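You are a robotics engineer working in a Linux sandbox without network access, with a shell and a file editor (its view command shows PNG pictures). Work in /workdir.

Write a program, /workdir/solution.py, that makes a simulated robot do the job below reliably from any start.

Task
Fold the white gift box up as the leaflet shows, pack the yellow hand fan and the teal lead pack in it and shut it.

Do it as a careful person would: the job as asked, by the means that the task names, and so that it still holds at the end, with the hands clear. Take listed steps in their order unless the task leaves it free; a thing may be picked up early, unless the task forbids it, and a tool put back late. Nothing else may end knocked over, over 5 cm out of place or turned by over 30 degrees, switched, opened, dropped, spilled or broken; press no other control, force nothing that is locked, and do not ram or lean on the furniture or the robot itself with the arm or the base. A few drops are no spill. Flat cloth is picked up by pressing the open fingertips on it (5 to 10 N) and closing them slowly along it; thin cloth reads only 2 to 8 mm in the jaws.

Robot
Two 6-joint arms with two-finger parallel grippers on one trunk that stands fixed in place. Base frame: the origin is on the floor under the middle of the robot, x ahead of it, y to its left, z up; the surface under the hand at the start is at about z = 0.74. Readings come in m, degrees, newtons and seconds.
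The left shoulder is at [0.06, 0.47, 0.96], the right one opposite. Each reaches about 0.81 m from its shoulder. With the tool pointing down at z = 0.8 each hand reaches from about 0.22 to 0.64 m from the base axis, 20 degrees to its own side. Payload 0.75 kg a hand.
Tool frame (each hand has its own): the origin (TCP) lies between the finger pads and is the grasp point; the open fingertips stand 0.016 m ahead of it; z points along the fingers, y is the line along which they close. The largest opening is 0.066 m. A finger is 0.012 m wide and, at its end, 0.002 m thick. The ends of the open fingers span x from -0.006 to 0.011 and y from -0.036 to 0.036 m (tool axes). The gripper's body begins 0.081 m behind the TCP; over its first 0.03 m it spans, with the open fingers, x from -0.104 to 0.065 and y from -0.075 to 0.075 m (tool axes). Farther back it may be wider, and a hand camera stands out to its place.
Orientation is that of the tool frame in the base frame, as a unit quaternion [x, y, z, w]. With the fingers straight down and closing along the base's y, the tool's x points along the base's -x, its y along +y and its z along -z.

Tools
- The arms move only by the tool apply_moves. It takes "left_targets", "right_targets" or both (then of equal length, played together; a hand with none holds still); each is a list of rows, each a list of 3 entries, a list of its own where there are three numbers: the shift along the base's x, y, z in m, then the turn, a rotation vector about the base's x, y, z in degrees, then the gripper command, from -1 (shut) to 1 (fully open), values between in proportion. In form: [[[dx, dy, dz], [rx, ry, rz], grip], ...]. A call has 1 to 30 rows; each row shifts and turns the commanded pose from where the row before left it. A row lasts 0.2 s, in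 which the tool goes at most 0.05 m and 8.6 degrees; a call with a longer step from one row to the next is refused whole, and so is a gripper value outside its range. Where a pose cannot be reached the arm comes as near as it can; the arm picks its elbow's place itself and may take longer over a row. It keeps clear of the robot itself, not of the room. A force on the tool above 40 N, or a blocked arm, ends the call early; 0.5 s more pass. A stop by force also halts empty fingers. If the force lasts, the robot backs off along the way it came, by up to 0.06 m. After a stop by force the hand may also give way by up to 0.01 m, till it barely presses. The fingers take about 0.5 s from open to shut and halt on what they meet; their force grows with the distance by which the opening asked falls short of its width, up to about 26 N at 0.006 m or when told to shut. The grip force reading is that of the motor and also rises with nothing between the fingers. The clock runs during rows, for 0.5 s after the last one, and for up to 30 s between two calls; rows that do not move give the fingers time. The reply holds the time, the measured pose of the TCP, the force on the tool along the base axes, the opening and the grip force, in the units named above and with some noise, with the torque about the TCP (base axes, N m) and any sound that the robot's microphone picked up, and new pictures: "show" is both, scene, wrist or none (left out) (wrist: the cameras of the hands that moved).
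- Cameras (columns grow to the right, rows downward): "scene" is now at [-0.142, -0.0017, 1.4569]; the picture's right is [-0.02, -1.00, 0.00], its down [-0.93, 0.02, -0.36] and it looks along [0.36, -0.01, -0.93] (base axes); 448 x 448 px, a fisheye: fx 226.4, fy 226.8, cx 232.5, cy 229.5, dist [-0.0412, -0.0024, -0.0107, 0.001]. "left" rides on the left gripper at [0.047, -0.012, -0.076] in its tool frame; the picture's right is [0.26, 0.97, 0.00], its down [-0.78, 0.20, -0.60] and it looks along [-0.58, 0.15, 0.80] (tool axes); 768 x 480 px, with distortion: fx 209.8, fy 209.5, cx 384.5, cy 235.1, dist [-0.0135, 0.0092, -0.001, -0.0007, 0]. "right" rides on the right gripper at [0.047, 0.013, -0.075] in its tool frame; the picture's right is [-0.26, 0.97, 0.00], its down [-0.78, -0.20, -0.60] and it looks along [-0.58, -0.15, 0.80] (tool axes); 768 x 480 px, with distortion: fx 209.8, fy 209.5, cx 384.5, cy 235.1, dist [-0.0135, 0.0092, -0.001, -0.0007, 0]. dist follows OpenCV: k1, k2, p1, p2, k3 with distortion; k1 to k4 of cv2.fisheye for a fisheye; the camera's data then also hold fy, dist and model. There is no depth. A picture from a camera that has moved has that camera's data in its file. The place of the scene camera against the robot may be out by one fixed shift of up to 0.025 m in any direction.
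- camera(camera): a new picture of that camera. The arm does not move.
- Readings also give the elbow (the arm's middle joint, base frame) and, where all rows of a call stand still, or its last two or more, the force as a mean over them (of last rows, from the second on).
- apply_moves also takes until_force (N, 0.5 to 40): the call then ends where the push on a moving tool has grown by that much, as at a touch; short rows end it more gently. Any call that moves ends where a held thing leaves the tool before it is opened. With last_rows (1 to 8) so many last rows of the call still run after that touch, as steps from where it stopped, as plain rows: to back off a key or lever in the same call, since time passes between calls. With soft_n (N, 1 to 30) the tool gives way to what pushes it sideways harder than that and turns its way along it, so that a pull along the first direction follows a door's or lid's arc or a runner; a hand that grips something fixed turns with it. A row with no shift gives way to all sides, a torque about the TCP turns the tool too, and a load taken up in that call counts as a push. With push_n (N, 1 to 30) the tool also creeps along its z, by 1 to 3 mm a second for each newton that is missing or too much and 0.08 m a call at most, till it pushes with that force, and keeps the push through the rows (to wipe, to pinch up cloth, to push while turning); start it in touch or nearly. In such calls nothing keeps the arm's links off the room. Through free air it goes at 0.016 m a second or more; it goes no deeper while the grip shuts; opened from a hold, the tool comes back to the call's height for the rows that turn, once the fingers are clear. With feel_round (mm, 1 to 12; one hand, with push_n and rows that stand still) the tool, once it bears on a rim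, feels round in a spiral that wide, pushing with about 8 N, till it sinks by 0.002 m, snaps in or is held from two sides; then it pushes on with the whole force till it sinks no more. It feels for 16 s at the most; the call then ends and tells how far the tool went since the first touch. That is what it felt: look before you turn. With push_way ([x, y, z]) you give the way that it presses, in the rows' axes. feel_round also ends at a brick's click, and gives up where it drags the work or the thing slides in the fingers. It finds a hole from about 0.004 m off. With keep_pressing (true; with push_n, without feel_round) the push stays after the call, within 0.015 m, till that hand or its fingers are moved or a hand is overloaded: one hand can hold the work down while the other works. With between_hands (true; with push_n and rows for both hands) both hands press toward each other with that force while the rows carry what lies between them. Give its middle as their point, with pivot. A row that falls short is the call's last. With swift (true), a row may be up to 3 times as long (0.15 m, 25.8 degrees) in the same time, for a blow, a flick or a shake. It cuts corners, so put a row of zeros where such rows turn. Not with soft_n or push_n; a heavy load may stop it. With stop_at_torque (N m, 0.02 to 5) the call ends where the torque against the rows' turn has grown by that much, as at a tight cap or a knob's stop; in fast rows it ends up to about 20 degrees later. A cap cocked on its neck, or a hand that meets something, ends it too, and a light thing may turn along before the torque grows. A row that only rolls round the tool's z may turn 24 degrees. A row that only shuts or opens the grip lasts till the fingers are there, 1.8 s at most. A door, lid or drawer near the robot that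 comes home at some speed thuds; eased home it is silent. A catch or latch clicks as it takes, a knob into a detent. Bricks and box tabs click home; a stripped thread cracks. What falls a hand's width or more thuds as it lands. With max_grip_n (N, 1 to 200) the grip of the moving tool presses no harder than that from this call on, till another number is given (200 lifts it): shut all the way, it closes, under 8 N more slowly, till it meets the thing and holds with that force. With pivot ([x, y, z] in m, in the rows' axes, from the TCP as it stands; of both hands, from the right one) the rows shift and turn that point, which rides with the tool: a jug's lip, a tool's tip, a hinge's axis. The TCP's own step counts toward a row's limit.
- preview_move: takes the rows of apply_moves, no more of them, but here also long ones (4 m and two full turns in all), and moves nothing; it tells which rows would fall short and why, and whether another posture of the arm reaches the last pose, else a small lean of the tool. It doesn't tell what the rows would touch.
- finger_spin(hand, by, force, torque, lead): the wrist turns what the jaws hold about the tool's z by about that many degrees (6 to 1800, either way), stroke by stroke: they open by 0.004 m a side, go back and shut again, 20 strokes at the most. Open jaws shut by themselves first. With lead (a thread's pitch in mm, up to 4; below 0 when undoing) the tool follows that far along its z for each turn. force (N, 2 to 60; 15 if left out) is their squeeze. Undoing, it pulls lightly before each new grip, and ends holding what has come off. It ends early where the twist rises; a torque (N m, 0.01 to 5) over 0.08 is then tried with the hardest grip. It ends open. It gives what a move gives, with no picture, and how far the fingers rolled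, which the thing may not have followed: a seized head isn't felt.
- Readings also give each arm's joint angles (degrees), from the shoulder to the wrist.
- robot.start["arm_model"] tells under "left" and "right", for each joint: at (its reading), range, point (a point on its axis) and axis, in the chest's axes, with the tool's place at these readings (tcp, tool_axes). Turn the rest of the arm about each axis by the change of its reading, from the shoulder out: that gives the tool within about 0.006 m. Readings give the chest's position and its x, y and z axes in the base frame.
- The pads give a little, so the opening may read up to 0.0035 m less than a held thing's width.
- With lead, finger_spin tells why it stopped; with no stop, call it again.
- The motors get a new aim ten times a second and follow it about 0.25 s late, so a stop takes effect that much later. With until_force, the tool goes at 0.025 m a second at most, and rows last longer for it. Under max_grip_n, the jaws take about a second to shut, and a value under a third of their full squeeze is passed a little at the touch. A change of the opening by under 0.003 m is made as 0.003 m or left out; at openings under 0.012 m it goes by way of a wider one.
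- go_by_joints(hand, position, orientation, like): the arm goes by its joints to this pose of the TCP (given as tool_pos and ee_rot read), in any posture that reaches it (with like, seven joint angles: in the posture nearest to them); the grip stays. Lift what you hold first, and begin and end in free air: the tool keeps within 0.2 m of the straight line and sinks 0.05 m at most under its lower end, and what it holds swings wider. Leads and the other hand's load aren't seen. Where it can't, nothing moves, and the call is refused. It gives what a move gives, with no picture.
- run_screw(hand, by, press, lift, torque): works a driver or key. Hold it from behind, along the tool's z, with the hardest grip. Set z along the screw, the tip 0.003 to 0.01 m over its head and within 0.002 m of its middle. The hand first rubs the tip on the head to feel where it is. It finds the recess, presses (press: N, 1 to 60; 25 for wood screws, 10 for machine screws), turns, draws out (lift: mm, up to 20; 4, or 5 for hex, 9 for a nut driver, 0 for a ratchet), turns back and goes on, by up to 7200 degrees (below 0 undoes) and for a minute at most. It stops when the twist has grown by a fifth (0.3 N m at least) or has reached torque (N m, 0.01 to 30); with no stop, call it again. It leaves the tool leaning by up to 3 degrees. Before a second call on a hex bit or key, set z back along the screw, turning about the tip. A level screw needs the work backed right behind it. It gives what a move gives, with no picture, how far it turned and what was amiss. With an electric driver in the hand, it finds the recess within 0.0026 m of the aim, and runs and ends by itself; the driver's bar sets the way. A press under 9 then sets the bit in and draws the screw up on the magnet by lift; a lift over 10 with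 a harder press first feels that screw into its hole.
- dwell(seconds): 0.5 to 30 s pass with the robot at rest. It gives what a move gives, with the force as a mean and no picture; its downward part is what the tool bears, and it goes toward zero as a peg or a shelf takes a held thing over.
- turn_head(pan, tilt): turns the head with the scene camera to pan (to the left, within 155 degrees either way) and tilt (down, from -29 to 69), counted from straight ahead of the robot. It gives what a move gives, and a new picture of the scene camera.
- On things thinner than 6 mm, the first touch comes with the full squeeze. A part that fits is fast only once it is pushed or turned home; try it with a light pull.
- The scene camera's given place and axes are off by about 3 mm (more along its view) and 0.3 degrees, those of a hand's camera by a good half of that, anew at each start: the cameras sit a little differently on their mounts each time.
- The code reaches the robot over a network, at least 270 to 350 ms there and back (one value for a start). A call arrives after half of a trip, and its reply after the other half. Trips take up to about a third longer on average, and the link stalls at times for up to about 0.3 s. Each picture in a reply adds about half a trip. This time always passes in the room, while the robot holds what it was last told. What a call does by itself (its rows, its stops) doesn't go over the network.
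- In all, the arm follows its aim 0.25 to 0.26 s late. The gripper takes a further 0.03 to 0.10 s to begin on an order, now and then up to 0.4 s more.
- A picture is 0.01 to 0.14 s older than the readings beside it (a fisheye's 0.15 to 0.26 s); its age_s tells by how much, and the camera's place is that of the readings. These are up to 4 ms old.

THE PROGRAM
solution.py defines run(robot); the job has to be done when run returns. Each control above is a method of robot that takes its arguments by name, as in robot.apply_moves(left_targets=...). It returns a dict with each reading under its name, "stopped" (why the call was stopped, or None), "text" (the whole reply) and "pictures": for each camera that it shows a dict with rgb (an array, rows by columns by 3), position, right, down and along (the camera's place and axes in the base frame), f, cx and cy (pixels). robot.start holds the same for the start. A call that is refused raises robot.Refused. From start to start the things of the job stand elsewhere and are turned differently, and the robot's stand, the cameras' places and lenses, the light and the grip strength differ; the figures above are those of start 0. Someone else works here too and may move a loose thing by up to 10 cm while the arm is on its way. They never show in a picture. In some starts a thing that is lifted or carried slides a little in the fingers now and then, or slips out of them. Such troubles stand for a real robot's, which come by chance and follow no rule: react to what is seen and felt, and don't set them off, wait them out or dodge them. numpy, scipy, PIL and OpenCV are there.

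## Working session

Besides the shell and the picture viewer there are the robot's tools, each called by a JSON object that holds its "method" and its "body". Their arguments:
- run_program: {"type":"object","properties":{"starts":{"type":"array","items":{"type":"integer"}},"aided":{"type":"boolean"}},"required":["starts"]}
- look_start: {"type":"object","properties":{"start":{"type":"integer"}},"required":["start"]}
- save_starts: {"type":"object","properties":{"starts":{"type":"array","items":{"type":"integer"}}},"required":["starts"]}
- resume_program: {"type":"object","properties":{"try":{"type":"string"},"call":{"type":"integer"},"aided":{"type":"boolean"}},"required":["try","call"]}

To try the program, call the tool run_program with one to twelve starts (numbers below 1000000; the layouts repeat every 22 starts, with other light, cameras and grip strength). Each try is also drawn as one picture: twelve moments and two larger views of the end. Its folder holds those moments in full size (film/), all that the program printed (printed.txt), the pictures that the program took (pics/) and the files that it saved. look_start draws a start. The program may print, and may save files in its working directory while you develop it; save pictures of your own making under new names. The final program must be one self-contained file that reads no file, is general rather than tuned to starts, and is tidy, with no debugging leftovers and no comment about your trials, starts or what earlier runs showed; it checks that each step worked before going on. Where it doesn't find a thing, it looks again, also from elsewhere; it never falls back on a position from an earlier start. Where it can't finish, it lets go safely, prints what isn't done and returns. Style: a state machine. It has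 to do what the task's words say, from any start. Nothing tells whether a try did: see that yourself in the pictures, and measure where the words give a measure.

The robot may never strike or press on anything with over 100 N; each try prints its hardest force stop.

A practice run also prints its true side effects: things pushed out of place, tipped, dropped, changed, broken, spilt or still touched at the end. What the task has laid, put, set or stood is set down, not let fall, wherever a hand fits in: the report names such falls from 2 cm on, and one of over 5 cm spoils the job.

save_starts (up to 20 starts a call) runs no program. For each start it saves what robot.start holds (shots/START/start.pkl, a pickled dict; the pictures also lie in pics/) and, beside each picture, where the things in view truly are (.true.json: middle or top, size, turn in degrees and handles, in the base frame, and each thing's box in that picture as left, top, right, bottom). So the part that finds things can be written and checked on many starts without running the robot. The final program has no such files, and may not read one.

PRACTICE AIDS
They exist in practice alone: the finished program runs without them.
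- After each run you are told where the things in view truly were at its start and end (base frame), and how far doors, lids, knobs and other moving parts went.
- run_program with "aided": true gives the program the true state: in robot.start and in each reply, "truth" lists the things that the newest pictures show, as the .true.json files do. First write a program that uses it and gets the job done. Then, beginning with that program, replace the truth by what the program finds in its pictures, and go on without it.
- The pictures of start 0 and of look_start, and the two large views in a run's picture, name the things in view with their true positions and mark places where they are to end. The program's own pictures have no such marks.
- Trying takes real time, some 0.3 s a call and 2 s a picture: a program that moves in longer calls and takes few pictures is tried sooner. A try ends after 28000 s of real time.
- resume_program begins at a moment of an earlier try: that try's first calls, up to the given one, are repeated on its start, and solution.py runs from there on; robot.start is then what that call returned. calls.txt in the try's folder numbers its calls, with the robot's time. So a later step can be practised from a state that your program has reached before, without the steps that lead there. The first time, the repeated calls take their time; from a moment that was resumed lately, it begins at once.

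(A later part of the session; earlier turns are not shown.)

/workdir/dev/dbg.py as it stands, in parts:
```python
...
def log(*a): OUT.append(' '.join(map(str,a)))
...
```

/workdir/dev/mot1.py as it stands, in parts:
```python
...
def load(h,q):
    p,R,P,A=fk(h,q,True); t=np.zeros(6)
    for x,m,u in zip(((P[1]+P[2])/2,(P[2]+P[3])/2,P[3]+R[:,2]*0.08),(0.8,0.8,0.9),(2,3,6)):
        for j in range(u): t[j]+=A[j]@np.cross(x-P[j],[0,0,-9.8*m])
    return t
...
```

```bash
cd /workdir
grep -c MISSED runs/066*/dbg.txt; cut -c1-150 runs/066_start0/dbg.txt
```

```text
runs/066_start0/dbg.txt:1
runs/066_start1/dbg.txt:3
runs/066_start14/dbg.txt:2
runs/066_start3/dbg.txt:4
runs/066_start4/dbg.txt:2
runs/066_start5/dbg.txt:2
== survey 0 t0
#6 survey<survey | box=(365,-142,-29.0,0) fan=(522,285,774,-55,0) pack=(353,-448,751,29,0)
box [ 369.6 -142.   -29.6] gauge [ 4.6  0.  -0.6]
== clear_table 9 t19
  . seen hand fan [522.2 289.1 304.4] 3.8243245239558754 -1.839999999999975
#13 take<park l e[1 1 1] | 
#14 take<park l e[ 0  1 -3] w33.4 | fan=(522,286,773,-55,0)
  . width 33.4
#15 bear<park l e[-1  1 -3] w33.4 | fan=(521,286,789,-55,0)
#16 bear<park l e[ 0  0 -2] w33.4 | fan=(421,457,790,0,0)
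#17 bear<park l e[-2  0 -1] w33.4 | fan=(419,457,776,1,0)
#18 park<clear_tabl l e[-2  0 -1] | fan=(414,457,778,1,7)
#19 park<clear_tabl l e[-2  0 -1] | 
== wings 19 t40
#22 hold<hold_blank l e[-1  1  0] | 
#24 scoop<crease_win r e[-1  0  0] | 
  . edge [-0.9 65.2  0.2]
#25 scoop<crease_win r e[-2  2  0] | box=(365,-141,-29.0,0) rw=61
#26 scoop<crease_win r e[ 3 -3  6] | rw=86
#27 scoop<crease_win r e[ 3 -2  7] w1.0 | rw=88
#28 crease_win<wings r e[-1  2  1] | rw=172
#29 crease_win<wings r e[ 0 -2  0] | rw=90
#31 pinch_wing<wings r e[ 0 -1 -3] w0.9 | rw=87
#32 let_go<wings l e[1 0 0] | 
#34 carry<wings r e[ 0  2 -3] w0.9 | box=(284,-4,0.0,0) rw=89
#35 release_wi<wings r e[0 1 0] | 
  look 36 t86 [289.  -5.   0.] err [ 0.3 -1.5  0.8] 106 
#38 hold<hold_blank r e[ 0 -1  0] | box=(285,-4,0.0,0)
#39 travel<scoop | box=(284,-4,0.0,0)
#40 scoop<crease_win l e[0 1 0] | box=(284,-5,0.0,0)
  . edge [-0.5 66.  -0.1]
#41 scoop<crease_win l e[-2 -1  1] | lw=63
#42 scoop<crease_win l e[ 1 -1 -1] | lw=82
#43 scoop<crease_win l e[ 2 -1  1] w1.0 | lw=86
#44 crease_win<wings l e[1 3 0] | lw=172
#45 crease_win<wings l e[ 0 -2  1] | lw=90
== back_wall 45 t108
#47 pinch_wing<back_wall l e[-1 -1 -4] w0.9 | lw=88
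#49 hold<back_wall r e[-1  1 -2] | 
#50 back_wall<stage l e[-1 -2  0] w0.9 | back=23 lid=-3 lw=69
#51 back_wall<stage l e[-3 -4  3] w1.0 | back=47 lw=45
#52 back_wall<stage l e[-4 -4  3] w1.2 | back=66 lid=-17 lw=35
#53 back_wall<stage l e[-1 -2  1] w1.3 | back=42 box=(283,-5,1.0,0) lid=-31
#54 back_wall<stage l e[-1 -1  0] w1.2 | box=(282,-5,1.0,0) lid=-41 lw=40
#55 back_wall<stage l e[-2 -1  1] w0.9 | back=68 lid=-64 lw=50
#56 back_wall<stage l e[-4 -2  1] w0.9 | back=91 lid=-83 lw=60
#57 back_wall<stage l e[-4 -1  0] w0.9 | back=105 lid=-91 lw=70
#58 back_wall<stage r e[ 0  0 -3] | box=(280,-6,1.0,0)
#59 back_wall<stage l e[-3 -1  4] w0.9 | back=145 lbe=-4 lid=-116 lw=87 rbe=-4
#60 back_wall<stage r e[1 0 2] | back=148 lbe=-14 lid=-120 rbe=-14 rw=82
#61 back_wall<stage l e[3 0 1] w1.0 r e[ 4 -1  9] | back=157 box=(279,-6,1.0,0) lbe=-31 lid=-132 rbe=-31
#62 back_wall<stage l e[-2  0 -2] w1.0 r e[ 2 -1  5] | back=162 box=(278,-5,2.0,1) lbe=-55 lid=-137 rbe=-55
#63 back_wall<stage l e[-4 -1 -3] w1.0 r e[-2  2  0] | back=165 box=(278,-6,2.0,2) lbe=-74 lid=-140 lw=85 rbe=-74 rfe=2 ro=2
#64 back_wall<stage l e[-6  0 -2] w0.9 r e[-1  3 -2] | back=150 box=(271,-5,1.0,0) lbe=-43 lid=-128 lw=87 rbe=-43 ro=0 rw=78
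#65 travel<back_wall | lbe=-40 rbe=-40 rw=70
#66 back_wall<stage l e[-1  0 -1] w0.9 | back=82 box=(272,0,0.0,2) lbe=-36 lid=-83 rbe=-32
#67 carry<back_wall l e[-1  0 -2] w0.9 | box=(388,4,-1.0,1) rbe=-28
#68 back_wall<stage l e[ 2 -1  2] w0.9 | box=(387,3,-1.0,2)
#69 release_wi<back_wall l e[ 0  0 -7] | box=(387,3,0.0,0) lw=82
  look 72 t164 [391.   2.  -1.] err [-0.5 -0.9 -0. ] 269 back=81/81(23) lid=-84/-83(3) lw=86/82(16) rw=76/71(15) lbe=-37/-36(21) rbe=-29/-29(21)
== front_wall 72 t164
#74 hold<front_wall l e[-2  2 -2] | 
#76 scoop<front_wall r e[ 2  2 -1] | box=(388,3,0.0,0)
  . edge [-72.7   2.7  -1. ]
#77 scoop<front_wall r e[ 8  7 -5] | box=(390,2,1.0,0) front=4 lbe=-38
#78 scoop<front_wall r e[ 2 -1  2] | 
#79 scoop<front_wall r e[ 1 -2  2] | 
  . MISSED
#82 scoop<front_wall r e[6 4 0] | 
  . edge [-68.7   4.2  -1.1]
#83 scoop<front_wall r e[ 3  5 -5] | box=(390,2,2.0,0) front=63
#84 scoop<front_wall r e[ 1 -2 -1] | front=82
#85 scoop<front_wall r e[ 1 -2  0] w1.1 | front=85
#86 front_wall<stage r e[-3 -1  6] | front=156 lfe=-41 rfe=-41
#87 front_wall<stage r e[-1  0  0] | front=163 lfe=-74 rfe=-74
#88 front_wall<stage r e[-2  0 -1] | lfe=-76 rfe=-76
#89 front_wall<stage r e[2 0 0] | front=93 lfe=-40 rfe=-40
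#91 let_go<front_wall l e[-2  0 -1] | 
  look 94 t220 [393.   1.   2.] err [-1.3 -1.5  0.1] 316 front=92/93(0) back=83/83(23) lid=-83/-82(5) lfe=-40/-40(12) lbe=-37/-37(24) rfe=-40/-40(23) 
== ears back 94 t220
#95 travel<ears | back=78 box=(390,1,1.0,1) lbe=-35 lid=-89 lw=86 rw=77
#96 settle<travel | lw=83
#97 ears<stage l e[-2 -1 -1] w1.1 r e[-1  0 -4] w1.1 | back=80 box=(385,3,1.0,0) lbe=-37 lid=-91 lw=88 rw=90
#98 ears<stage l e[-3  0 -1] w0.9 r e[-3  0 -3] w1.0 | back=88 box=(386,-1,3.0,0) lbe=77 lw=79 rbe=80
#99 ears<stage l e[-3  2 -2] w1.2 | box=(389,-1,3.0,0) lbe=151
#100 ears<stage l e[-1 -2 -1] w0.9 | box=(387,-2,3.0,0) lbe=83
#101 ears<stage r e[-6 -2 -3] w1.0 | box=(385,-1,2.0,0) rbe=154
#102 ears<stage r e[-2  0  0] w0.9 | back=86 box=(387,-1,3.0,1) rbe=87
#103 ears<stage l e[-2  1 -2] r e[-3  2 -2] | back=81 box=(388,-2,3.0,0) lbe=80 rbe=81
  look 106 t254 [391.  -2.   3.] err [-1.6 -0.2  0.7] 295 front=91/92(0) back=80/81(31) lid=-88/-90(6) lfe=-40/-40(7) lbe=83/80(16) rfe=-40/-40(23) rb
== ears front 106 t254
#109 ears<stage l e[-1  3 -1] w0.9 r e[-1  1 -2] w0.9 | box=(387,-2,3.0,0)
#110 ears<stage l e[-2  0  0] w1.0 r e[-1  0 -1] w1.0 | box=(381,-1,4.0,0) front=88 lfe=80 rfe=78
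#111 ears<stage l e[-2 -2  0] w1.0 | back=78 box=(381,1,4.0,0) lfe=133
#112 ears<stage l e[0 0 0] w0.9 | box=(383,-1,4.0,0) lfe=72
  !! 113 None ['right hand out of reach, approached as far as the arm can: row 8 (row 8: joint 6 at its end (1 is at the shoulder); short by 0.002 m a
#115 jump<recover r e[ 0 -1  0] w0.9 | box=(381,-3,3.0,1) rfe=127
```

```bash
cd /workdir; cat > dev/sec <<'E'
#!/bin/bash
# sec RUN_START FROM [TO] : part of the debug log between stage headings
awk -v a="== $2" -v b="== $3" -v has="$3" 'index($0,a)==1{p=1} p&&has!=""&&index($0,b)==1{exit} p' /workdir/runs/${1%_*}_start${1#*_}/dbg.txt | sed 's/<stage//; s/e\[ */[/g; s/  */ /g' | cut -c1-${W:-140}
E
chmod +x dev/sec; dev/sec 066_1 squeeze; dev/sec 066_5 "side left"; dev/sec 066_3 "side left"
```

```text
== squeeze_front_ears 137 t329
#139 squeeze_fr l [-1 2 -3] r [-1 3 -2] | back=72 box=(382,24,2.0,0) front=90 lfe=166 rfe=150
#140 squeeze_fr l [0 -1 0] r [-1 0 -1] | box=(379,36,-1.0,0) front=88 lfe=91 rfe=81
 look 143 t346 [374. 30. -1.] err [ 1. -0.3 -0.2] 334 front=87/88(27) back=69/71(30) lid=-81/-82(20) lfe=90/91(14) lbe=76/80(4) rfe=90/81(8)
== side left True 143 t346
#145 hold<side r [-2 1 -1] | 
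#147 scoop<crease_sid l [-1 -1 0] | 
 . edge [-1.4 72.8 -0.5]
#148 scoop<crease_sid l [-2 -2 2] | li=60 lt=5
#149 scoop<crease_sid l [1 1 -1] | li=77
#150 scoop<crease_sid l [1 0 0] w0.8 | box=(380,36,-1.0,0) li=80
#151 crease_sid<side l [0 2 -2] w0.8 | box=(379,36,-1.0,0) lbe=88 li=7 lo=87 lt=-4
#152 crease_sid<side l [1 0 -1] | lbe=85 li=27 lo=78 lt=-1
#153 crease_sid<side l [0 3 1] w1.3 | lbe=88 li=5 lo=86 lt=2
#154 crease_sid<side l [0 -1 -1] w1.3 | lbe=80 lo=5 lt=94
#155 crease_sid<side l [1 -1 1] | li=21 lo=31 lt=49
#156 crease_sid<side l [-2 0 -1] | lo=29
#157 roll_side<side l [0 2 -2] | 
#158 roll_side<side l [0 0 0] | box=(379,37,-1.0,0) li=37 lo=44 lt=56
#159 let_go<roll_side r [2 -1 0] | 
#160 travel<let_go | box=(379,36,-1.0,1)
 look 161 t397 [373. 30. -1.] err [ 0.1 -0.2 0.1] 146 front=89/88(0) back=68/71(15) lid=-81/-82(1) rbe=80/80(14) rfe=91/81(11)
#162 travel<square_bac | box=(379,36,-1.0,2)
#164 square_bac<roll_side r [-1 1 -3] w0.8 | back=70 box=(381,35,-1.0,1) rbe=79
#165 square_bac<roll_side r [-1 2 -2] w0.8 | back=92 box=(381,32,-2.0,0) lbe=88 lt=53 rbe=85
#166 square_bac<roll_side r [-1 -1 -1] w0.8 | 
#167 roll_side<side l [0 0 -2] | li=32 lo=87 lt=49
#168 roll_side<side l [0 -1 0] | lbe=90
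#169 roll_side<side l [1 -3 2] | li=37 lo=90 lt=57
#170 roll_side<side l [2 -3 9] | li=59 lt=52 rbe=87
#171 roll_side<side l [-1 -3 0] | li=82 lt=69
#172 roll_side<side l [-2 -2 -1] | li=96 lt=71
#173 roll_side<side l [-2 -3 -1] | li=103
#174 seat_side<side l [-1 -4 -1] | 
#175 seat_side<side l [-1 -5 1] w5.7 | box=(381,33,-2.0,0) li=108
#176 seat_side<side l [-3 -4 3] w6.2 | box=(380,33,-2.0,0) lt=74
#177 seat_side<side l [0 -1 1] | li=106
#178 seat_side<side l [0 -1 -1] | 
#179 seat_side<side l [0 -3 1] w5.7 | box=(379,35,-2.0,1)
#180 seat_side<side l [-4 -3 4] w5.7 | box=(376,35,-1.0,0)
#181 seat_side<side l [-4 4 -3] | li=104
#182 seat_side<side l [-2 1 -3] | box=(377,35,-1.0,1)
#183 seat_side<side l [-1 -2 0] w5.7 | box=(377,36,-1.0,1)
#184 seat_side<side l [-8 -2 2] w5.7 | box=(372,36,0.0,0) lt=77
#185 seat_side<side l [-3 3 -2] | li=101
== side left True 148 t362
#149 travel<hold | lid=-86
#150 hold<side r [-3 3 -1] | 
#152 scoop<crease_sid l [-2 -1 0] | 
 . edge [-1.8 72.4 -0.4]
#153 scoop<crease_sid l [-1 -1 -3] | li=52 lt=13
#154 scoop<crease_sid l [4 1 0] | li=80 lt=5
#155 scoop<crease_sid l [4 1 1] w0.9 | 
#156 crease_sid<side l [3 2 -2] w0.9 | back=75 box=(384,-19,6.0,0) front=88 lbe=89 lfe=89 li=6 lo=88 lt=-4
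#157 crease_sid<side l [4 1 1] | lbe=86 li=26 lo=79 lt=-1
#158 crease_sid<side l [4 2 1] w1.5 | lbe=88 li=5 lo=86 lt=1
#159 crease_sid<side l [3 0 0] w1.2 | lbe=81 lfe=85 lo=5 lt=95
#160 crease_sid<side l [2 -1 0] | li=22 lo=31 lt=50
#161 crease_sid<side l [2 1 -1] | lo=29
#162 roll_side<side l [1 1 0] | 
#163 roll_side<side l [2 2 -3] | li=38 lo=44 lt=56
#164 let_go<roll_side r [-1 -1 2] | 
 look 166 t414 [392. -17. 6.] err [ 0.1 0.6 -0.1] 139 front=88/87(0) back=73/75(11) lid=-85/-86(1) rbe=81/80(11) rfe=88/88(14)
#167 travel<square_bac | box=(384,-19,6.0,1)
#168 square_bac<roll_side r [-1 0 -2] w0.9 | 
#169 square_bac<roll_side r [-2 1 -2] w0.9 | back=92 box=(384,-19,5.0,0) lbe=88 lt=54 rbe=86
#170 square_bac<roll_side r [0 0 0] w0.9 | 
#171 roll_side<side l [1 3 -3] | lfe=89 li=32 lo=86 lt=49
#172 roll_side<side l [2 0 -1] | lbe=90 lo=89
#173 roll_side<side l [3 1 2] | li=51 lo=87
 !! 174 stopped in row 3 (left hand): the held thing left the tool; the commanded pose is now the measured one []
#177 roll_side<side l [4 1 4] | box=(385,-19,5.0,0) li=66 lo=89 lt=53 rbe=88
#178 roll_side<side l [2 0 3] | box=(384,-19,5.0,0) li=84 lt=63
#179 roll_side<side l [2 -1 2] | li=95 lt=69
#180 roll_side<side l [2 -1 3] | li=104
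#181 seat_side<side l [2 -1 2] | 
#182 seat_side<side l [1 -2 3] w5.7 | box=(383,-19,5.0,0) li=110
#183 seat_side<side l [-1 -1 6] w6.0 | box=(382,-19,5.0,0) li=107 lt=73
#184 seat_side<side l [1 2 -1] | 
#185 seat_side<side l [2 2 -1] | 
#186 seat_side<side l [2 0 2] w5.7 | box=(381,-17,5.0,1)
#187 seat_side<side l [-1 0 11] w6.0 | box=(379,-18,6.0,0)
#188 seat_side<side l [-1 3 -2] | box=(378,-18,6.0,0)
#189 seat_side<side l [3 2 0] | 
#190 seat_side<side l [3 0 2] w5.7 | box=(377,-17,6.0,1)
#191 seat_side<side l [-5 0 10] w5.7 | box=(373,-18,8.0,0) rbe=90
#192 seat_side<side l [2 3 0] | li=105 lt=75
== side left True 147 t352
#149 hold<side r [-1 2 -2] | 
#151 scoop<crease_sid l [-3 -2 0] | 
 . edge [-3.9 71.6 -0. ]
#152 scoop<crease_sid l [-5 -5 -5] | li=4
#153 scoop<crease_sid l [0 -1 -2] | 
#154 scoop<crease_sid l [0 -1 -1] | 
 . MISSED
#156 scoop<crease_sid l [-3 -2 0] | 
 . edge [-3.7 71.1 -0.4]
#157 scoop<crease_sid l [-3 -4 -5] | li=40 lo=8 lt=16
#158 scoop<crease_sid l [2 1 -2] | li=76 lo=0 lt=8
#159 scoop<crease_sid l [2 -1 -1] w0.8 | box=(384,13,0.0,0) li=78
#160 crease_sid<side l [1 0 -3] w0.8 | box=(384,14,0.0,0) lbe=88 lfe=89 li=4 lo=87 lt=0
#161 crease_sid<side l [1 -1 -4] | lbe=85 li=24 lo=78 lt=3
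 !! 162 stopped in row 2 (left hand): the force on the tool passed its limit at 40 N (the readings are from after the stop); the commanded p
#164 jump<recover l [0 0 -5] w10.9 | li=22
```

```bash
cd /workdir; dev/sec 066_14 "side left"
```

```text
== side left True 127 t316
#128 travel<hold | lid=-85
#129 hold<side r [0 0 2] | 
#131 scoop<crease_sid l [-1 -1 0] | 
 . edge [-1.5 72.3 0. ]
#132 scoop<crease_sid l [-4 -3 -2] | li=51 lo=2 lt=14
#133 scoop<crease_sid l [1 1 0] | li=79 lo=0 lt=6
#134 scoop<crease_sid l [2 1 0] w1.0 | li=81
#135 crease_sid<side l [1 1 -1] w1.0 | lbe=89 lfe=89 li=6 lo=88 lt=-4
#136 crease_sid<side l [1 1 -1] | lbe=87 li=27 lo=78 lt=0
#137 crease_sid<side l [1 2 1] w1.4 | lbe=89 li=6 lo=87
#138 crease_sid<side l [1 0 1] w1.3 | lbe=80 lfe=87 lo=6 lt=93
#139 crease_sid<side l [1 0 1] | li=22 lo=30 lt=48
#140 crease_sid<side l [0 -1 0] | 
#141 roll_side<side l [-1 1 0] | 
#142 roll_side<side l [0 1 -1] | li=38 lo=44 lt=55
#143 let_go<roll_side r [1 -1 -1] | 
 look 145 t368 [397. 1. 3.] err [-0.5 -0. 0.5] 120 front=90/90(0) back=77/80(11) lid=-84/-85(1) rbe=82/80(12) rfe=87/86(14)
#147 square_bac<roll_side r [0 0 -2] w1.0 | box=(399,1,3.0,0)
#148 square_bac<roll_side r [1 2 1] w1.0 | back=92 box=(399,0,3.0,1) lbe=88 rbe=85
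#149 square_bac<roll_side r [-9 -6 -1] w1.0 | box=(392,7,2.0,1) lo=47
#150 roll_side<side l [1 4 -2] | box=(387,5,4.0,1) lbe=90 lfe=90 li=33 lo=90 lt=49 rbe=87
#151 roll_side<side l [0 2 -1] | box=(388,1,4.0,0)
#152 roll_side<side l [0 1 2] | li=39 lt=56
#153 roll_side<side l [2 2 2] | li=59 lt=63
#154 roll_side<side l [2 1 2] | li=76 lt=70
 !! 155 stopped in row 3 (left hand): the held thing left the tool; the commanded pose is now the measured one []
#158 roll_side<side l [1 0 1] | box=(388,0,4.0,0) lt=88
#159 roll_side<side l [1 -1 2] | box=(388,-1,4.0,0) li=80
#160 seat_side<side l [-1 -2 1] | box=(388,1,4.0,0) li=84 lt=86
#161 seat_side<side l [-1 -1 2] w10.9 | li=90 lt=82
#162 seat_side<side l [-4 -1 4] w9.9 | box=(386,1,4.0,0) li=99 lt=76
#163 seat_side<side l [-2 2 -1] | box=(386,1,5.0,0) li=104 lt=74
#164 seat_side<side l [0 0 1] | box=(385,1,5.0,0)
#165 seat_side<side l [2 1 2] w5.8 | box=(386,1,4.0,0) li=108 lt=72
 !! 166 None ['heard: click, click']
#166 seat_side<side l [-3 1 3] w6.2 | box=(384,0,5.0,0) li=86 lt=95
#167 seat_side<side l [-3 4 -2] | 
#168 seat_side<side l [-1 0 0] | 
#169 side r [-1 0 -1] | box=(386,0,6.0,0) rbe=81
 look 172 t420 [384. 1. 6.] err [-0.5 0.3 -0.2] 216 lid=-85/-85(11) lw=76/88(20) rw=76/80(12)
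== side right False 172 t420
#173 travel<hold | front=88
#174 hold<side l [-1 0 -1] | 
#177 scoop<crease_sid r [-1 0 3] | 
 . edge [-1.7 73.9 2.5]
#178 scoop<crease_sid r [-5 -5 -3] | box=(385,1,6.0,0) ri=46 ro=5 rt=15
#179 scoop<crease_sid r [2 2 0] | ri=78 ro=0 rt=7
#180 scoop<crease_sid r [2 0 1] w1.0 | 
#181 crease_sid<side r [2 1 1] w1.0 | back=88 rbe=89 rfe=89 ri=3 ro=89 rt=-2
#182 crease_sid<side r [1 0 -1] | ri=24 ro=80 rt=2
#183 crease_sid<side r [1 1 0] w1.4 | ri=6 ro=88
#184 crease_sid<side r [1 1 -1] w1.3 | rbe=80 rfe=86 ro=2 rt=97
#185 crease_sid<side r [1 0 1] | ri=20 ro=30 rt=53
#186 crease_sid<side r [-1 -1 -2] | rt=50
#187 roll_side<side r [-2 1 -2] | ro=27
#188 roll_side<side r [-1 1 -3] | rbe=84 ri=37 ro=43 rt=61
#189 roll_side<side r [-1 2 -3] | rbe=90 rfe=90 ri=29 ro=90 rt=51
#190 roll_side<side r [0 1 -1] | ri=32 rt=57
#191 roll_side<side r [-1 1 0] | ri=39 rt=65
#192 roll_side<side r [-1 1 0] | ri=49 rt=76
#193 roll_side<side r [1 1 0] | ri=60 rt=89
 !! 194 stopped in row 3 (right hand): the held thing left the tool; the commanded pose is now the measured one []
#197 roll_side<side r [2 1 0] | ri=70 rt=95
#198 roll_side<side r [2 -1 2] | 
 !! 199 stopped in row 1 (right hand): the held thing left the tool; the commanded pose is now the measured one []
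#202 seat_side<side r [0 -1 0] | ri=90 rt=82
#203 seat_side<side r [0 -1 0] w10.1 | ri=98 rt=76
 !! 204 None ['heard: click, click']
#204 seat_side<side r [-4 1 -4] w5.8 | ri=91 rt=89
#205 seat_side<side r [-4 2 -8] | 
#206 seat_side<side r [-2 -2 -1] | 
#207 side l [-1 0 -1] | 
 look 210 t506 [383. 1. 6.] err [-0.4 -0.8 -0.3] 197 lid=-87/-85(9) lw=88/88(17) rw=90/80(5)
== pack <<run_path>.Thing object at 0x7fdc0d6ccad0> 210 t506
 . seen lead pack [ 372.9 -386.8 -11.1] 1.2707297673427125 0.2599999999999909
#213 take<pack r [-1 0 0] | 
#214 take<pack r [-1 1 -2] w22.7 | pack=(375,-387,751,-10,0)
 . width 22.700000000000003
#215 bear<pack r [-2 1 -3] w22.7 | pack=(374,-387,765,-10,1)
#216 travel<pack r [3 1 16] w22.7 | pack=(388,57,865,-84,1)
#217 settle<travel r [1 2 -7] w22.7 | pack=(386,55,842,-84,1)
#218 bear<pack r [1 -1 1] w22.6 | pack=(386,58,765,-84,1)
#219 bear<pack r [1 0 0] w22.6 | pack=(386,57,754,-84,0)
#220 pack r [0 0 -3] | pack=(386,57,753,-84,0)
#221 pack r [3 -1 4] | 
#222 pack r [3 -1 4] | pack=(412,66,753,-75,0)
#223 pack r [2 -1 4] | 
== pack <<run_path>.Thing object at 0x7fdc0df2b890> 225 t543
 . seen hand fan [418.6 455.8 179.6] 1.5974158800617049 -0.4000000000000057
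#228 take<pack l [0 0 0] | 
#229 take<pack l [-1 0 -2] w33.4 | fan=(417,456,774,180,1)
 . width 33.4
#230 bear<pack l [-1 1 -3] w33.4 | fan=(417,456,787,180,1)
#231 travel<pack | fan=(382,1,868,96,1)
#232 settle<travel | fan=(381,2,870,96,1)
#233 bear<pack l [0 1 -3] w33.4 | fan=(382,3,784,96,1)
#234 bear<pack l [0 1 -2] w33.4 | fan=(382,3,776,96,1)
#235 pack l [0 1 -3] | 
#236 pack l [1 0 3] | 
== swing_lid 237 t571
#239 pinch_wing<swing_lid r [1 0 0] w1.0 | back=90 fan=(383,0,778,96,5) lid=-88 rw=88
#240 swing_lid r [2 1 1] w1.0 | box=(384,1,6.0,0) fan=(381,0,779,95,5) lid=-42 pack=(411,66,753,-76,0) rw=92
 look 242 t579 [381. 2. 6.] err [-1.4 0.3 -0.4] 283 lid=-39/-42(6)
#243 travel<swing_lid | box=(384,1,6.0,1) fan=(381,1,779,95,4) pack=(411,66,754,-76,1)
#244 swing_lid l [2 -1 -2] w1.0 | box=(382,1,7.0,1) fan=(377,1,779,97,4) flap=5 pack=(404,66,755,-74,1)
#245 swing_lid r [2 -2 2] | box=(383,1,6.0,0) fan=(379,0,779,96,5) flap=3 lid=-39 pack=(406,66,753,-75,0) rw=81
#246 swing_lid r [1 1 0] | fan=(379,1,778,96,4)
#247 swing_lid r [-1 2 -1] | box=(382,1,7.0,0) fan=(378,-1,780,97,7) lid=-41 pack=(405,66,754,-74,0) ri=87 rt=93
#248 swing_lid l [0 -1 1] w1.1 | box=(382,0,6.0,0) fan=(378,-1,779,96,7) flap=20 lid=-18 pack=(405,66,753,-74,0)
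#249 swing_lid l [-1 -2 2] w1.0 | fan=(378,1,778,96,4) flap=51 front=90 lid=2
#250 swing_lid l [-2 -3 2] w1.0 | fan=(378,0,778,96,4) flap=77 lid=15
#251 swing_lid l [3 -2 9] w1.4 | box=(381,0,6.0,1) fan=(378,0,779,96,5) flap=99 lid=17 pack=(404,66,754,-74,1) ri=82 rt=98
#252 swing_lid l [-2 -2 1] w1.0 | box=(381,0,6.0,0) fan=(378,1,778,96,4) flap=78 lid=14 pack=(405,66,753,-74,0)
#253 swing_lid l [-2 -2 1] w1.0 | flap=61 lid=8
#254 swing_lid l [1 0 0] | flap=52 lid=-6 pack=(404,66,753,-74,0)
== tuck_flap 254 t614
 look 257 t614 [378. 1. 6.] err [-1.6 0.3 0.5] 318 lid=-6/-6(20) flap=47/52(0)
#258 tuck_flap l [-1 0 19] | box=(381,0,7.0,0) fan=(378,-1,779,96,6) lt=93
#259 settle<tuck_flap l [0 -1 -5] | fan=(378,1,778,96,4)
#260 tuck_flap l [2 -1 6] | fan=(378,0,778,96,4)
#261 tuck_flap l [-1 -1 8] | fan=(378,-1,780,96,7) flap=58 lid=1
#262 tuck_flap l [1 -1 13] | fan=(378,1,778,96,4) flap=92 lid=6
#263 tuck_flap l [4 0 4] | fan=(378,1,778,95,4) flap=140 lid=4
#264 tuck_flap l [11 4 2] | fan=(378,0,778,95,5) flap=150 lid=-14
 . roof 108.84952514720588 111.9120435623097
#265 tuck_flap l [10 3 1] | fan=(378,0,778,95,4) flap=148 lid=-16
 . roof 111.06946255363701 112.22706331080641
#266 tuck_flap l [10 2 1] | fan=(378,0,779,95,5)
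 . roof 112.83002999477816 113.45963724636172
#267 tuck_flap l [10 2 0] | 
 . roof 114.94789258091993 114.847419000142
#268 tuck_flap l [9 3 1] | fan=(379,0,778,95,4) flap=145 lid=-14
#269 tuck_flap l [4 0 1] r [1 0 -1] | fan=(379,0,779,95,5) flap=143 ri=84 rt=96
#270 tuck_flap l [-1 0 3] | fan=(379,-1,779,95,6) flap=130 lid=-12
 . roof 133.1906636255439 101.55580656187414
#271 tuck_flap l [0 0 2] | fan=(379,0,778,95,4) flap=86 lid=-21
 . roof 144.33080839706386 104.00127373527596
 !! 272 None ['left hand out of reach, approached as far as the arm can: row 1 (row 1: joint 6 at its end (1 is at the shoulder); short by 0
#274 jump<recover l [0 0 -1] | fan=(379,-1,779,95,6)
```

```bash
cd /workdir; cat > dev/scoops.py <<'E'
import sys,glob,re
for f in sorted(glob.glob('/workdir/runs/%s*/dbg.txt'%sys.argv[1])):
    L=open(f).read().split('\n'); o=[]; st=''
    for i,l in enumerate(L):
        if l.startswith('=='): st=l.split()[1][:5]
        if '. edge' in l:
            e=[float(x) for x in re.findall(r'-?\d+\.?\d*',l)]; miss=any('MISSED' in x for x in L[i+1:i+5])
            o.append('%s%s(%.0f %.1f)'%(st[0],'!' if miss else '',max(abs(e[0]),abs(e[1])),e[2]))
    print(f.split('/')[-2][4:],*o)
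E
python3 dev/scoops.py 066; cat > dev/ft.py <<'E'
import sys,glob,pickle,numpy as np
L=pickle.load(open(glob.glob('/workdir/runs/%s_start%s/log.pkl'%tuple(sys.argv[1].split('_')))[0],'rb'))
for l in L:
    if int(sys.argv[2])<=l['n']<=int(sys.argv[3]): r=l['r']; print(l['n'],l['tag'],r['left_ft_force'],r['right_ft_force'],r['left_joint angles'][-1],r['right_joint angles'][-1],r['left_grip_force'],r['right_grip_force'])
E
python3 dev/ft.py 066_3 157 164; python3 - <<'E'
import glob,pickle,numpy as np
for f in sorted(glob.glob('/workdir/runs/066*/log.pkl')):
    L=pickle.load(open(f,'rb')); F=sorted(((round(np.linalg.norm(l['r'][h+'_ft_force'])),l['n'],h[0],l['tag'][:8]) for l in L for h in('left','right')),reverse=True)
    seen=set(); o=[]
    for x in F:
        if x[2:] not in seen: seen.add(x[2:]); o.append('%d#%d%s:%s'%x)
    print(f.split('/')[-2],*o[:6])
E
```

```text
start0 w(65 0.2) w(66 -0.1) f!(73 -1.0) f(69 -1.1)
start1 w!(65 -0.7) w(56 0.4) w(65 -0.5) f!(74 0.4) f!(70 0.6) f(64 0.6) s(73 -0.5)
start14 w!(66 -0.0) w(56 0.1) w!(63 2.9) w(54 3.2) f(77 2.6) s(72 0.0) s(74 2.5)
start3 w!(65 0.3) w(63 0.2) w!(64 -0.6) w(61 -0.4) f!(69 -1.5) f(67 -1.5) s!(72 -0.0) s(71 -0.4)
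start4 w!(66 -0.2) w(63 -0.2) w!(64 1.1) w(51 1.1) f(75 1.1)
start5 w!(66 -0.1) w(58 -0.2) w(66 -0.2) f!(74 -0.4) f(66 -0.4) s(72 -0.4)
157 scoop<crease_sid [-4.7, 4.7, -1.2] [0.5, -3.7, 17.1] 37.3 136.0 0.1 25.0
158 scoop<crease_sid [2.2, -1.3, 4.1] [1.5, -3.1, 18.8] 37.6 136.0 0.2 25.0
159 scoop<crease_sid [7.1, -5.4, 0.1] [1.7, -2.9, 16.4] 38.9 136.0 31.9 25.2
160 crease_sid<side [-6.6, 8.3, 0.9] [0.1, -3.6, 18.4] 53.6 136.0 31.9 25.2
161 crease_sid<side [-0.1, 0.4, 3.4] [0.9, -3.6, 18.3] 53.1 136.0 0.3 25.1
162 crease_sid<side [0.7, -2.7, 0.9] [-2.7, -3.6, 4.0] 52.7 136.1 0.1 25.1
163 jump<recover [1.7, -1.2, 1.1] [5.3, 1.7, 18.4] 52.7 136.1 0.2 25.0
164 jump<recover [-5.3, 7.2, 1.6] [6.1, 2.3, 18.3] 52.7 136.1 0.5 25.1
066_start0 29#44l:crease_w 26#40l:scoop<cr 25#86r:front_wa 23#76r:scoop<fr 23#68l:back_wal 22#28r:crease_w
066_start1 28#184l:seat_sid 26#80r:back_wal 26#61l:crease_w 25#91l:hold<fro 23#98r:scoop<fr 23#92l:travel<s
066_start14 34#86r:scoop<fr 28#177r:scoop<cr 23#268r:tuck_fla 23#259r:settle<t 23#253r:swing_li 23#129r:hold<sid
066_start3 27#87r:back_wal 26#156l:scoop<cr 25#68l:crease_w 22#40r:scoop<cr 20#149r:hold<sid 20#111r:front_wa
066_start4 30#33l:crease_w 27#89r:scoop<fr 25#24l:scoop<cr 24#93r:front_wa 22#49r:scoop<cr 21#36r:pinch_wi
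066_start5 34#191l:seat_sid 27#47r:crease_w 27#38r:scoop<cr 24#177r:roll_sid 24#152l:scoop<cr 24#109r:front_wa
```

```bash
cd /workdir; cat > dev/drift.py <<'E'
import sys,glob,re
for f in sorted(glob.glob('/workdir/runs/%s*/dbg.txt'%sys.argv[1])):
    o=[]; b=None
    for l in open(f):
        if l.startswith('=='): o.append('|'+l.split()[1][:5])
        m=re.search(r'box=\((\S+?)\)',l)
        if m:
            n=[float(x) for x in m.group(1).split(',')]
            if b and (abs(n[0]-b[0])>5 or abs(n[1]-b[1])>5 or abs(n[2]-b[2])>2 or n[3]>3): o.append('%s:%s(%d,%d,%d%s)'%(l.split()[0],l.split()[1][:5],n[0],n[1],n[2],',T%d'%n[3] if n[3]>3 else ''))
            b=n
    print(f.split('/')[-2][4:],*o)
E
python3 dev/drift.py 066; W=170 dev/sec 066_1 "ears back" "side left"; grep -h "look" runs/066_start*/dbg.txt | grep "lw=" | sed 's/.*lw=/lw=/' | cut -c1-30 | tr '\n' ';'
```

```text
start0 |surve |clear |wings #34:carry(284,-4,0) |back_ #64:back_(271,-5,1) #67:carry(388,4,-1) |front |ears |ears #110:ears<(381,-1,4)
start1 |surve |clear |wings #50:carry(294,5,0) |back_ #75:back_(284,2,0) #81:back_(275,5,0) #83:back_(270,13,-2) #84:carry(382,15,-1) #85:back_(381,15,-1,T4) |front |ears |ears |squee #139:squee(382,24,2) #140:squee(379,36,-1) |side
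start14 |surve |clear |wings #39:carry(291,1,0) |back_ #74:back_(279,2,0) #76:back_(278,-7,2) #77:carry(394,-5,2) |front |ears |ears |squee |side #149:squar(392,7,2) |side |pack |pack |swing |tuck_
start3 |surve |clear |wings #51:carry(293,0,0) |back_ #82:back_(281,-3,0) #90:back_(271,10,-2) #91:carry(381,9,-1) #92:back_(380,9,-1,T4) |front |ears |ears |squee |side
start4 |surve |clear |wings #39:carry(288,-4,0) |back_ #76:back_(277,-7,0) #78:back_(274,-13,1) #79:carry(386,-10,1) |front |ears |ears
start5 |surve |clear |wings #54:carry(285,0,0) |back_ #86:back_(274,0,0) #89:carry(384,1,-1) |front |ears |ears |squee #144:squee(391,-7,1) #145:squee(385,-20,5) |side
== ears back 115 t265
#116 travel<ears | rw=74
#117 ears l [-2 -1 -2] w0.8 r [-1 -1 -3] w0.8 | box=(384,14,2.0,0) rw=78
#118 ears l [-2 0 -1] w0.8 r [-1 -2 -1] w0.8 | back=88 box=(385,14,2.0,0) lbe=79 rbe=80
#119 ears l [-3 0 -2] w0.8 | box=(386,14,2.0,0) lbe=152
#120 ears l [0 -1 -1] w0.8 | lbe=86
#121 ears r [-4 -3 -1] w0.8 | box=(385,16,1.0,0) rbe=153
#122 ears r [0 -2 1] w0.8 | back=86 box=(386,14,2.0,1) rbe=86
#123 ears l [-1 0 0] r [-2 -1 0] | back=78 box=(386,14,2.0,0) lbe=81 rbe=81
 look 126 t297 [380. 8. 2.] err [ 0.4 -0.4 -0.3] 285 front=91/92(0) back=76/78(29) lid=-81/-82(4) lfe=-39/-39(18) lbe=79/81(18) rfe=-38/-39(23) rbe=80/81(19)
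== ears front 126 t297
#128 ears l [-1 1 0] w0.8 r [-2 -1 -3] w0.8 | 
#129 ears l [-2 0 -1] w0.8 r [-1 0 -2] w0.8 | box=(381,13,2.0,0) front=89 lfe=79 rfe=79
#130 ears l [-3 -2 0] w0.8 | back=75 box=(381,14,2.0,1) lfe=132
#131 ears l [-2 -1 1] w0.8 | box=(382,13,2.0,1) lfe=72
#132 ears r [-1 -2 0] w0.8 | box=(381,12,2.0,2) front=87 rfe=132
#133 ears r [1 0 1] w0.8 | box=(383,14,2.0,2) rfe=71
#134 ears l [-2 2 0] r [0 2 -2] | box=(383,13,2.0,0) lfe=68 rfe=68
 look 137 t329 [378. 7. 2.] err [ 0.7 -0.2 0.1] 291 front=86/87(19) back=72/74(29) lid=-81/-82(3) lfe=73/68(12) lbe=76/80(16) rfe=74/68(13) rbe=79/81(19)
== squeeze_front_ears 137 t329
#139 squeeze_fr l [-1 2 -3] r [-1 3 -2] | back=72 box=(382,24,2.0,0) front=90 lfe=166 rfe=150
#140 squeeze_fr l [0 -1 0] r [-1 0 -1] | box=(379,36,-1.0,0) front=88 lfe=91 rfe=81
 look 143 t346 [374. 30. -1.] err [ 1. -0.3 -0.2] 334 front=87/88(27) back=69/71(30) lid=-81/-82(20) lfe=90/91(14) lbe=76/80(4) rfe=90/81(8) rbe=79/80(20)
lw=86/82(16) rw=76/71(15) lbe=;lw=83/82(29) rw=75/71(15) lbe=;lw=72/71(16) rw=83/81(7) lbe=-;lw=76/88(20) rw=76/80(12);lw=88/88(17) rw=90/80(5);lw=83/82(21) rw=73/70(20) lbe=;lw=77/72(19) rw=87/82(18) lbe=;lw=84/82(13) rw=77/76(14) lbe=;
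```

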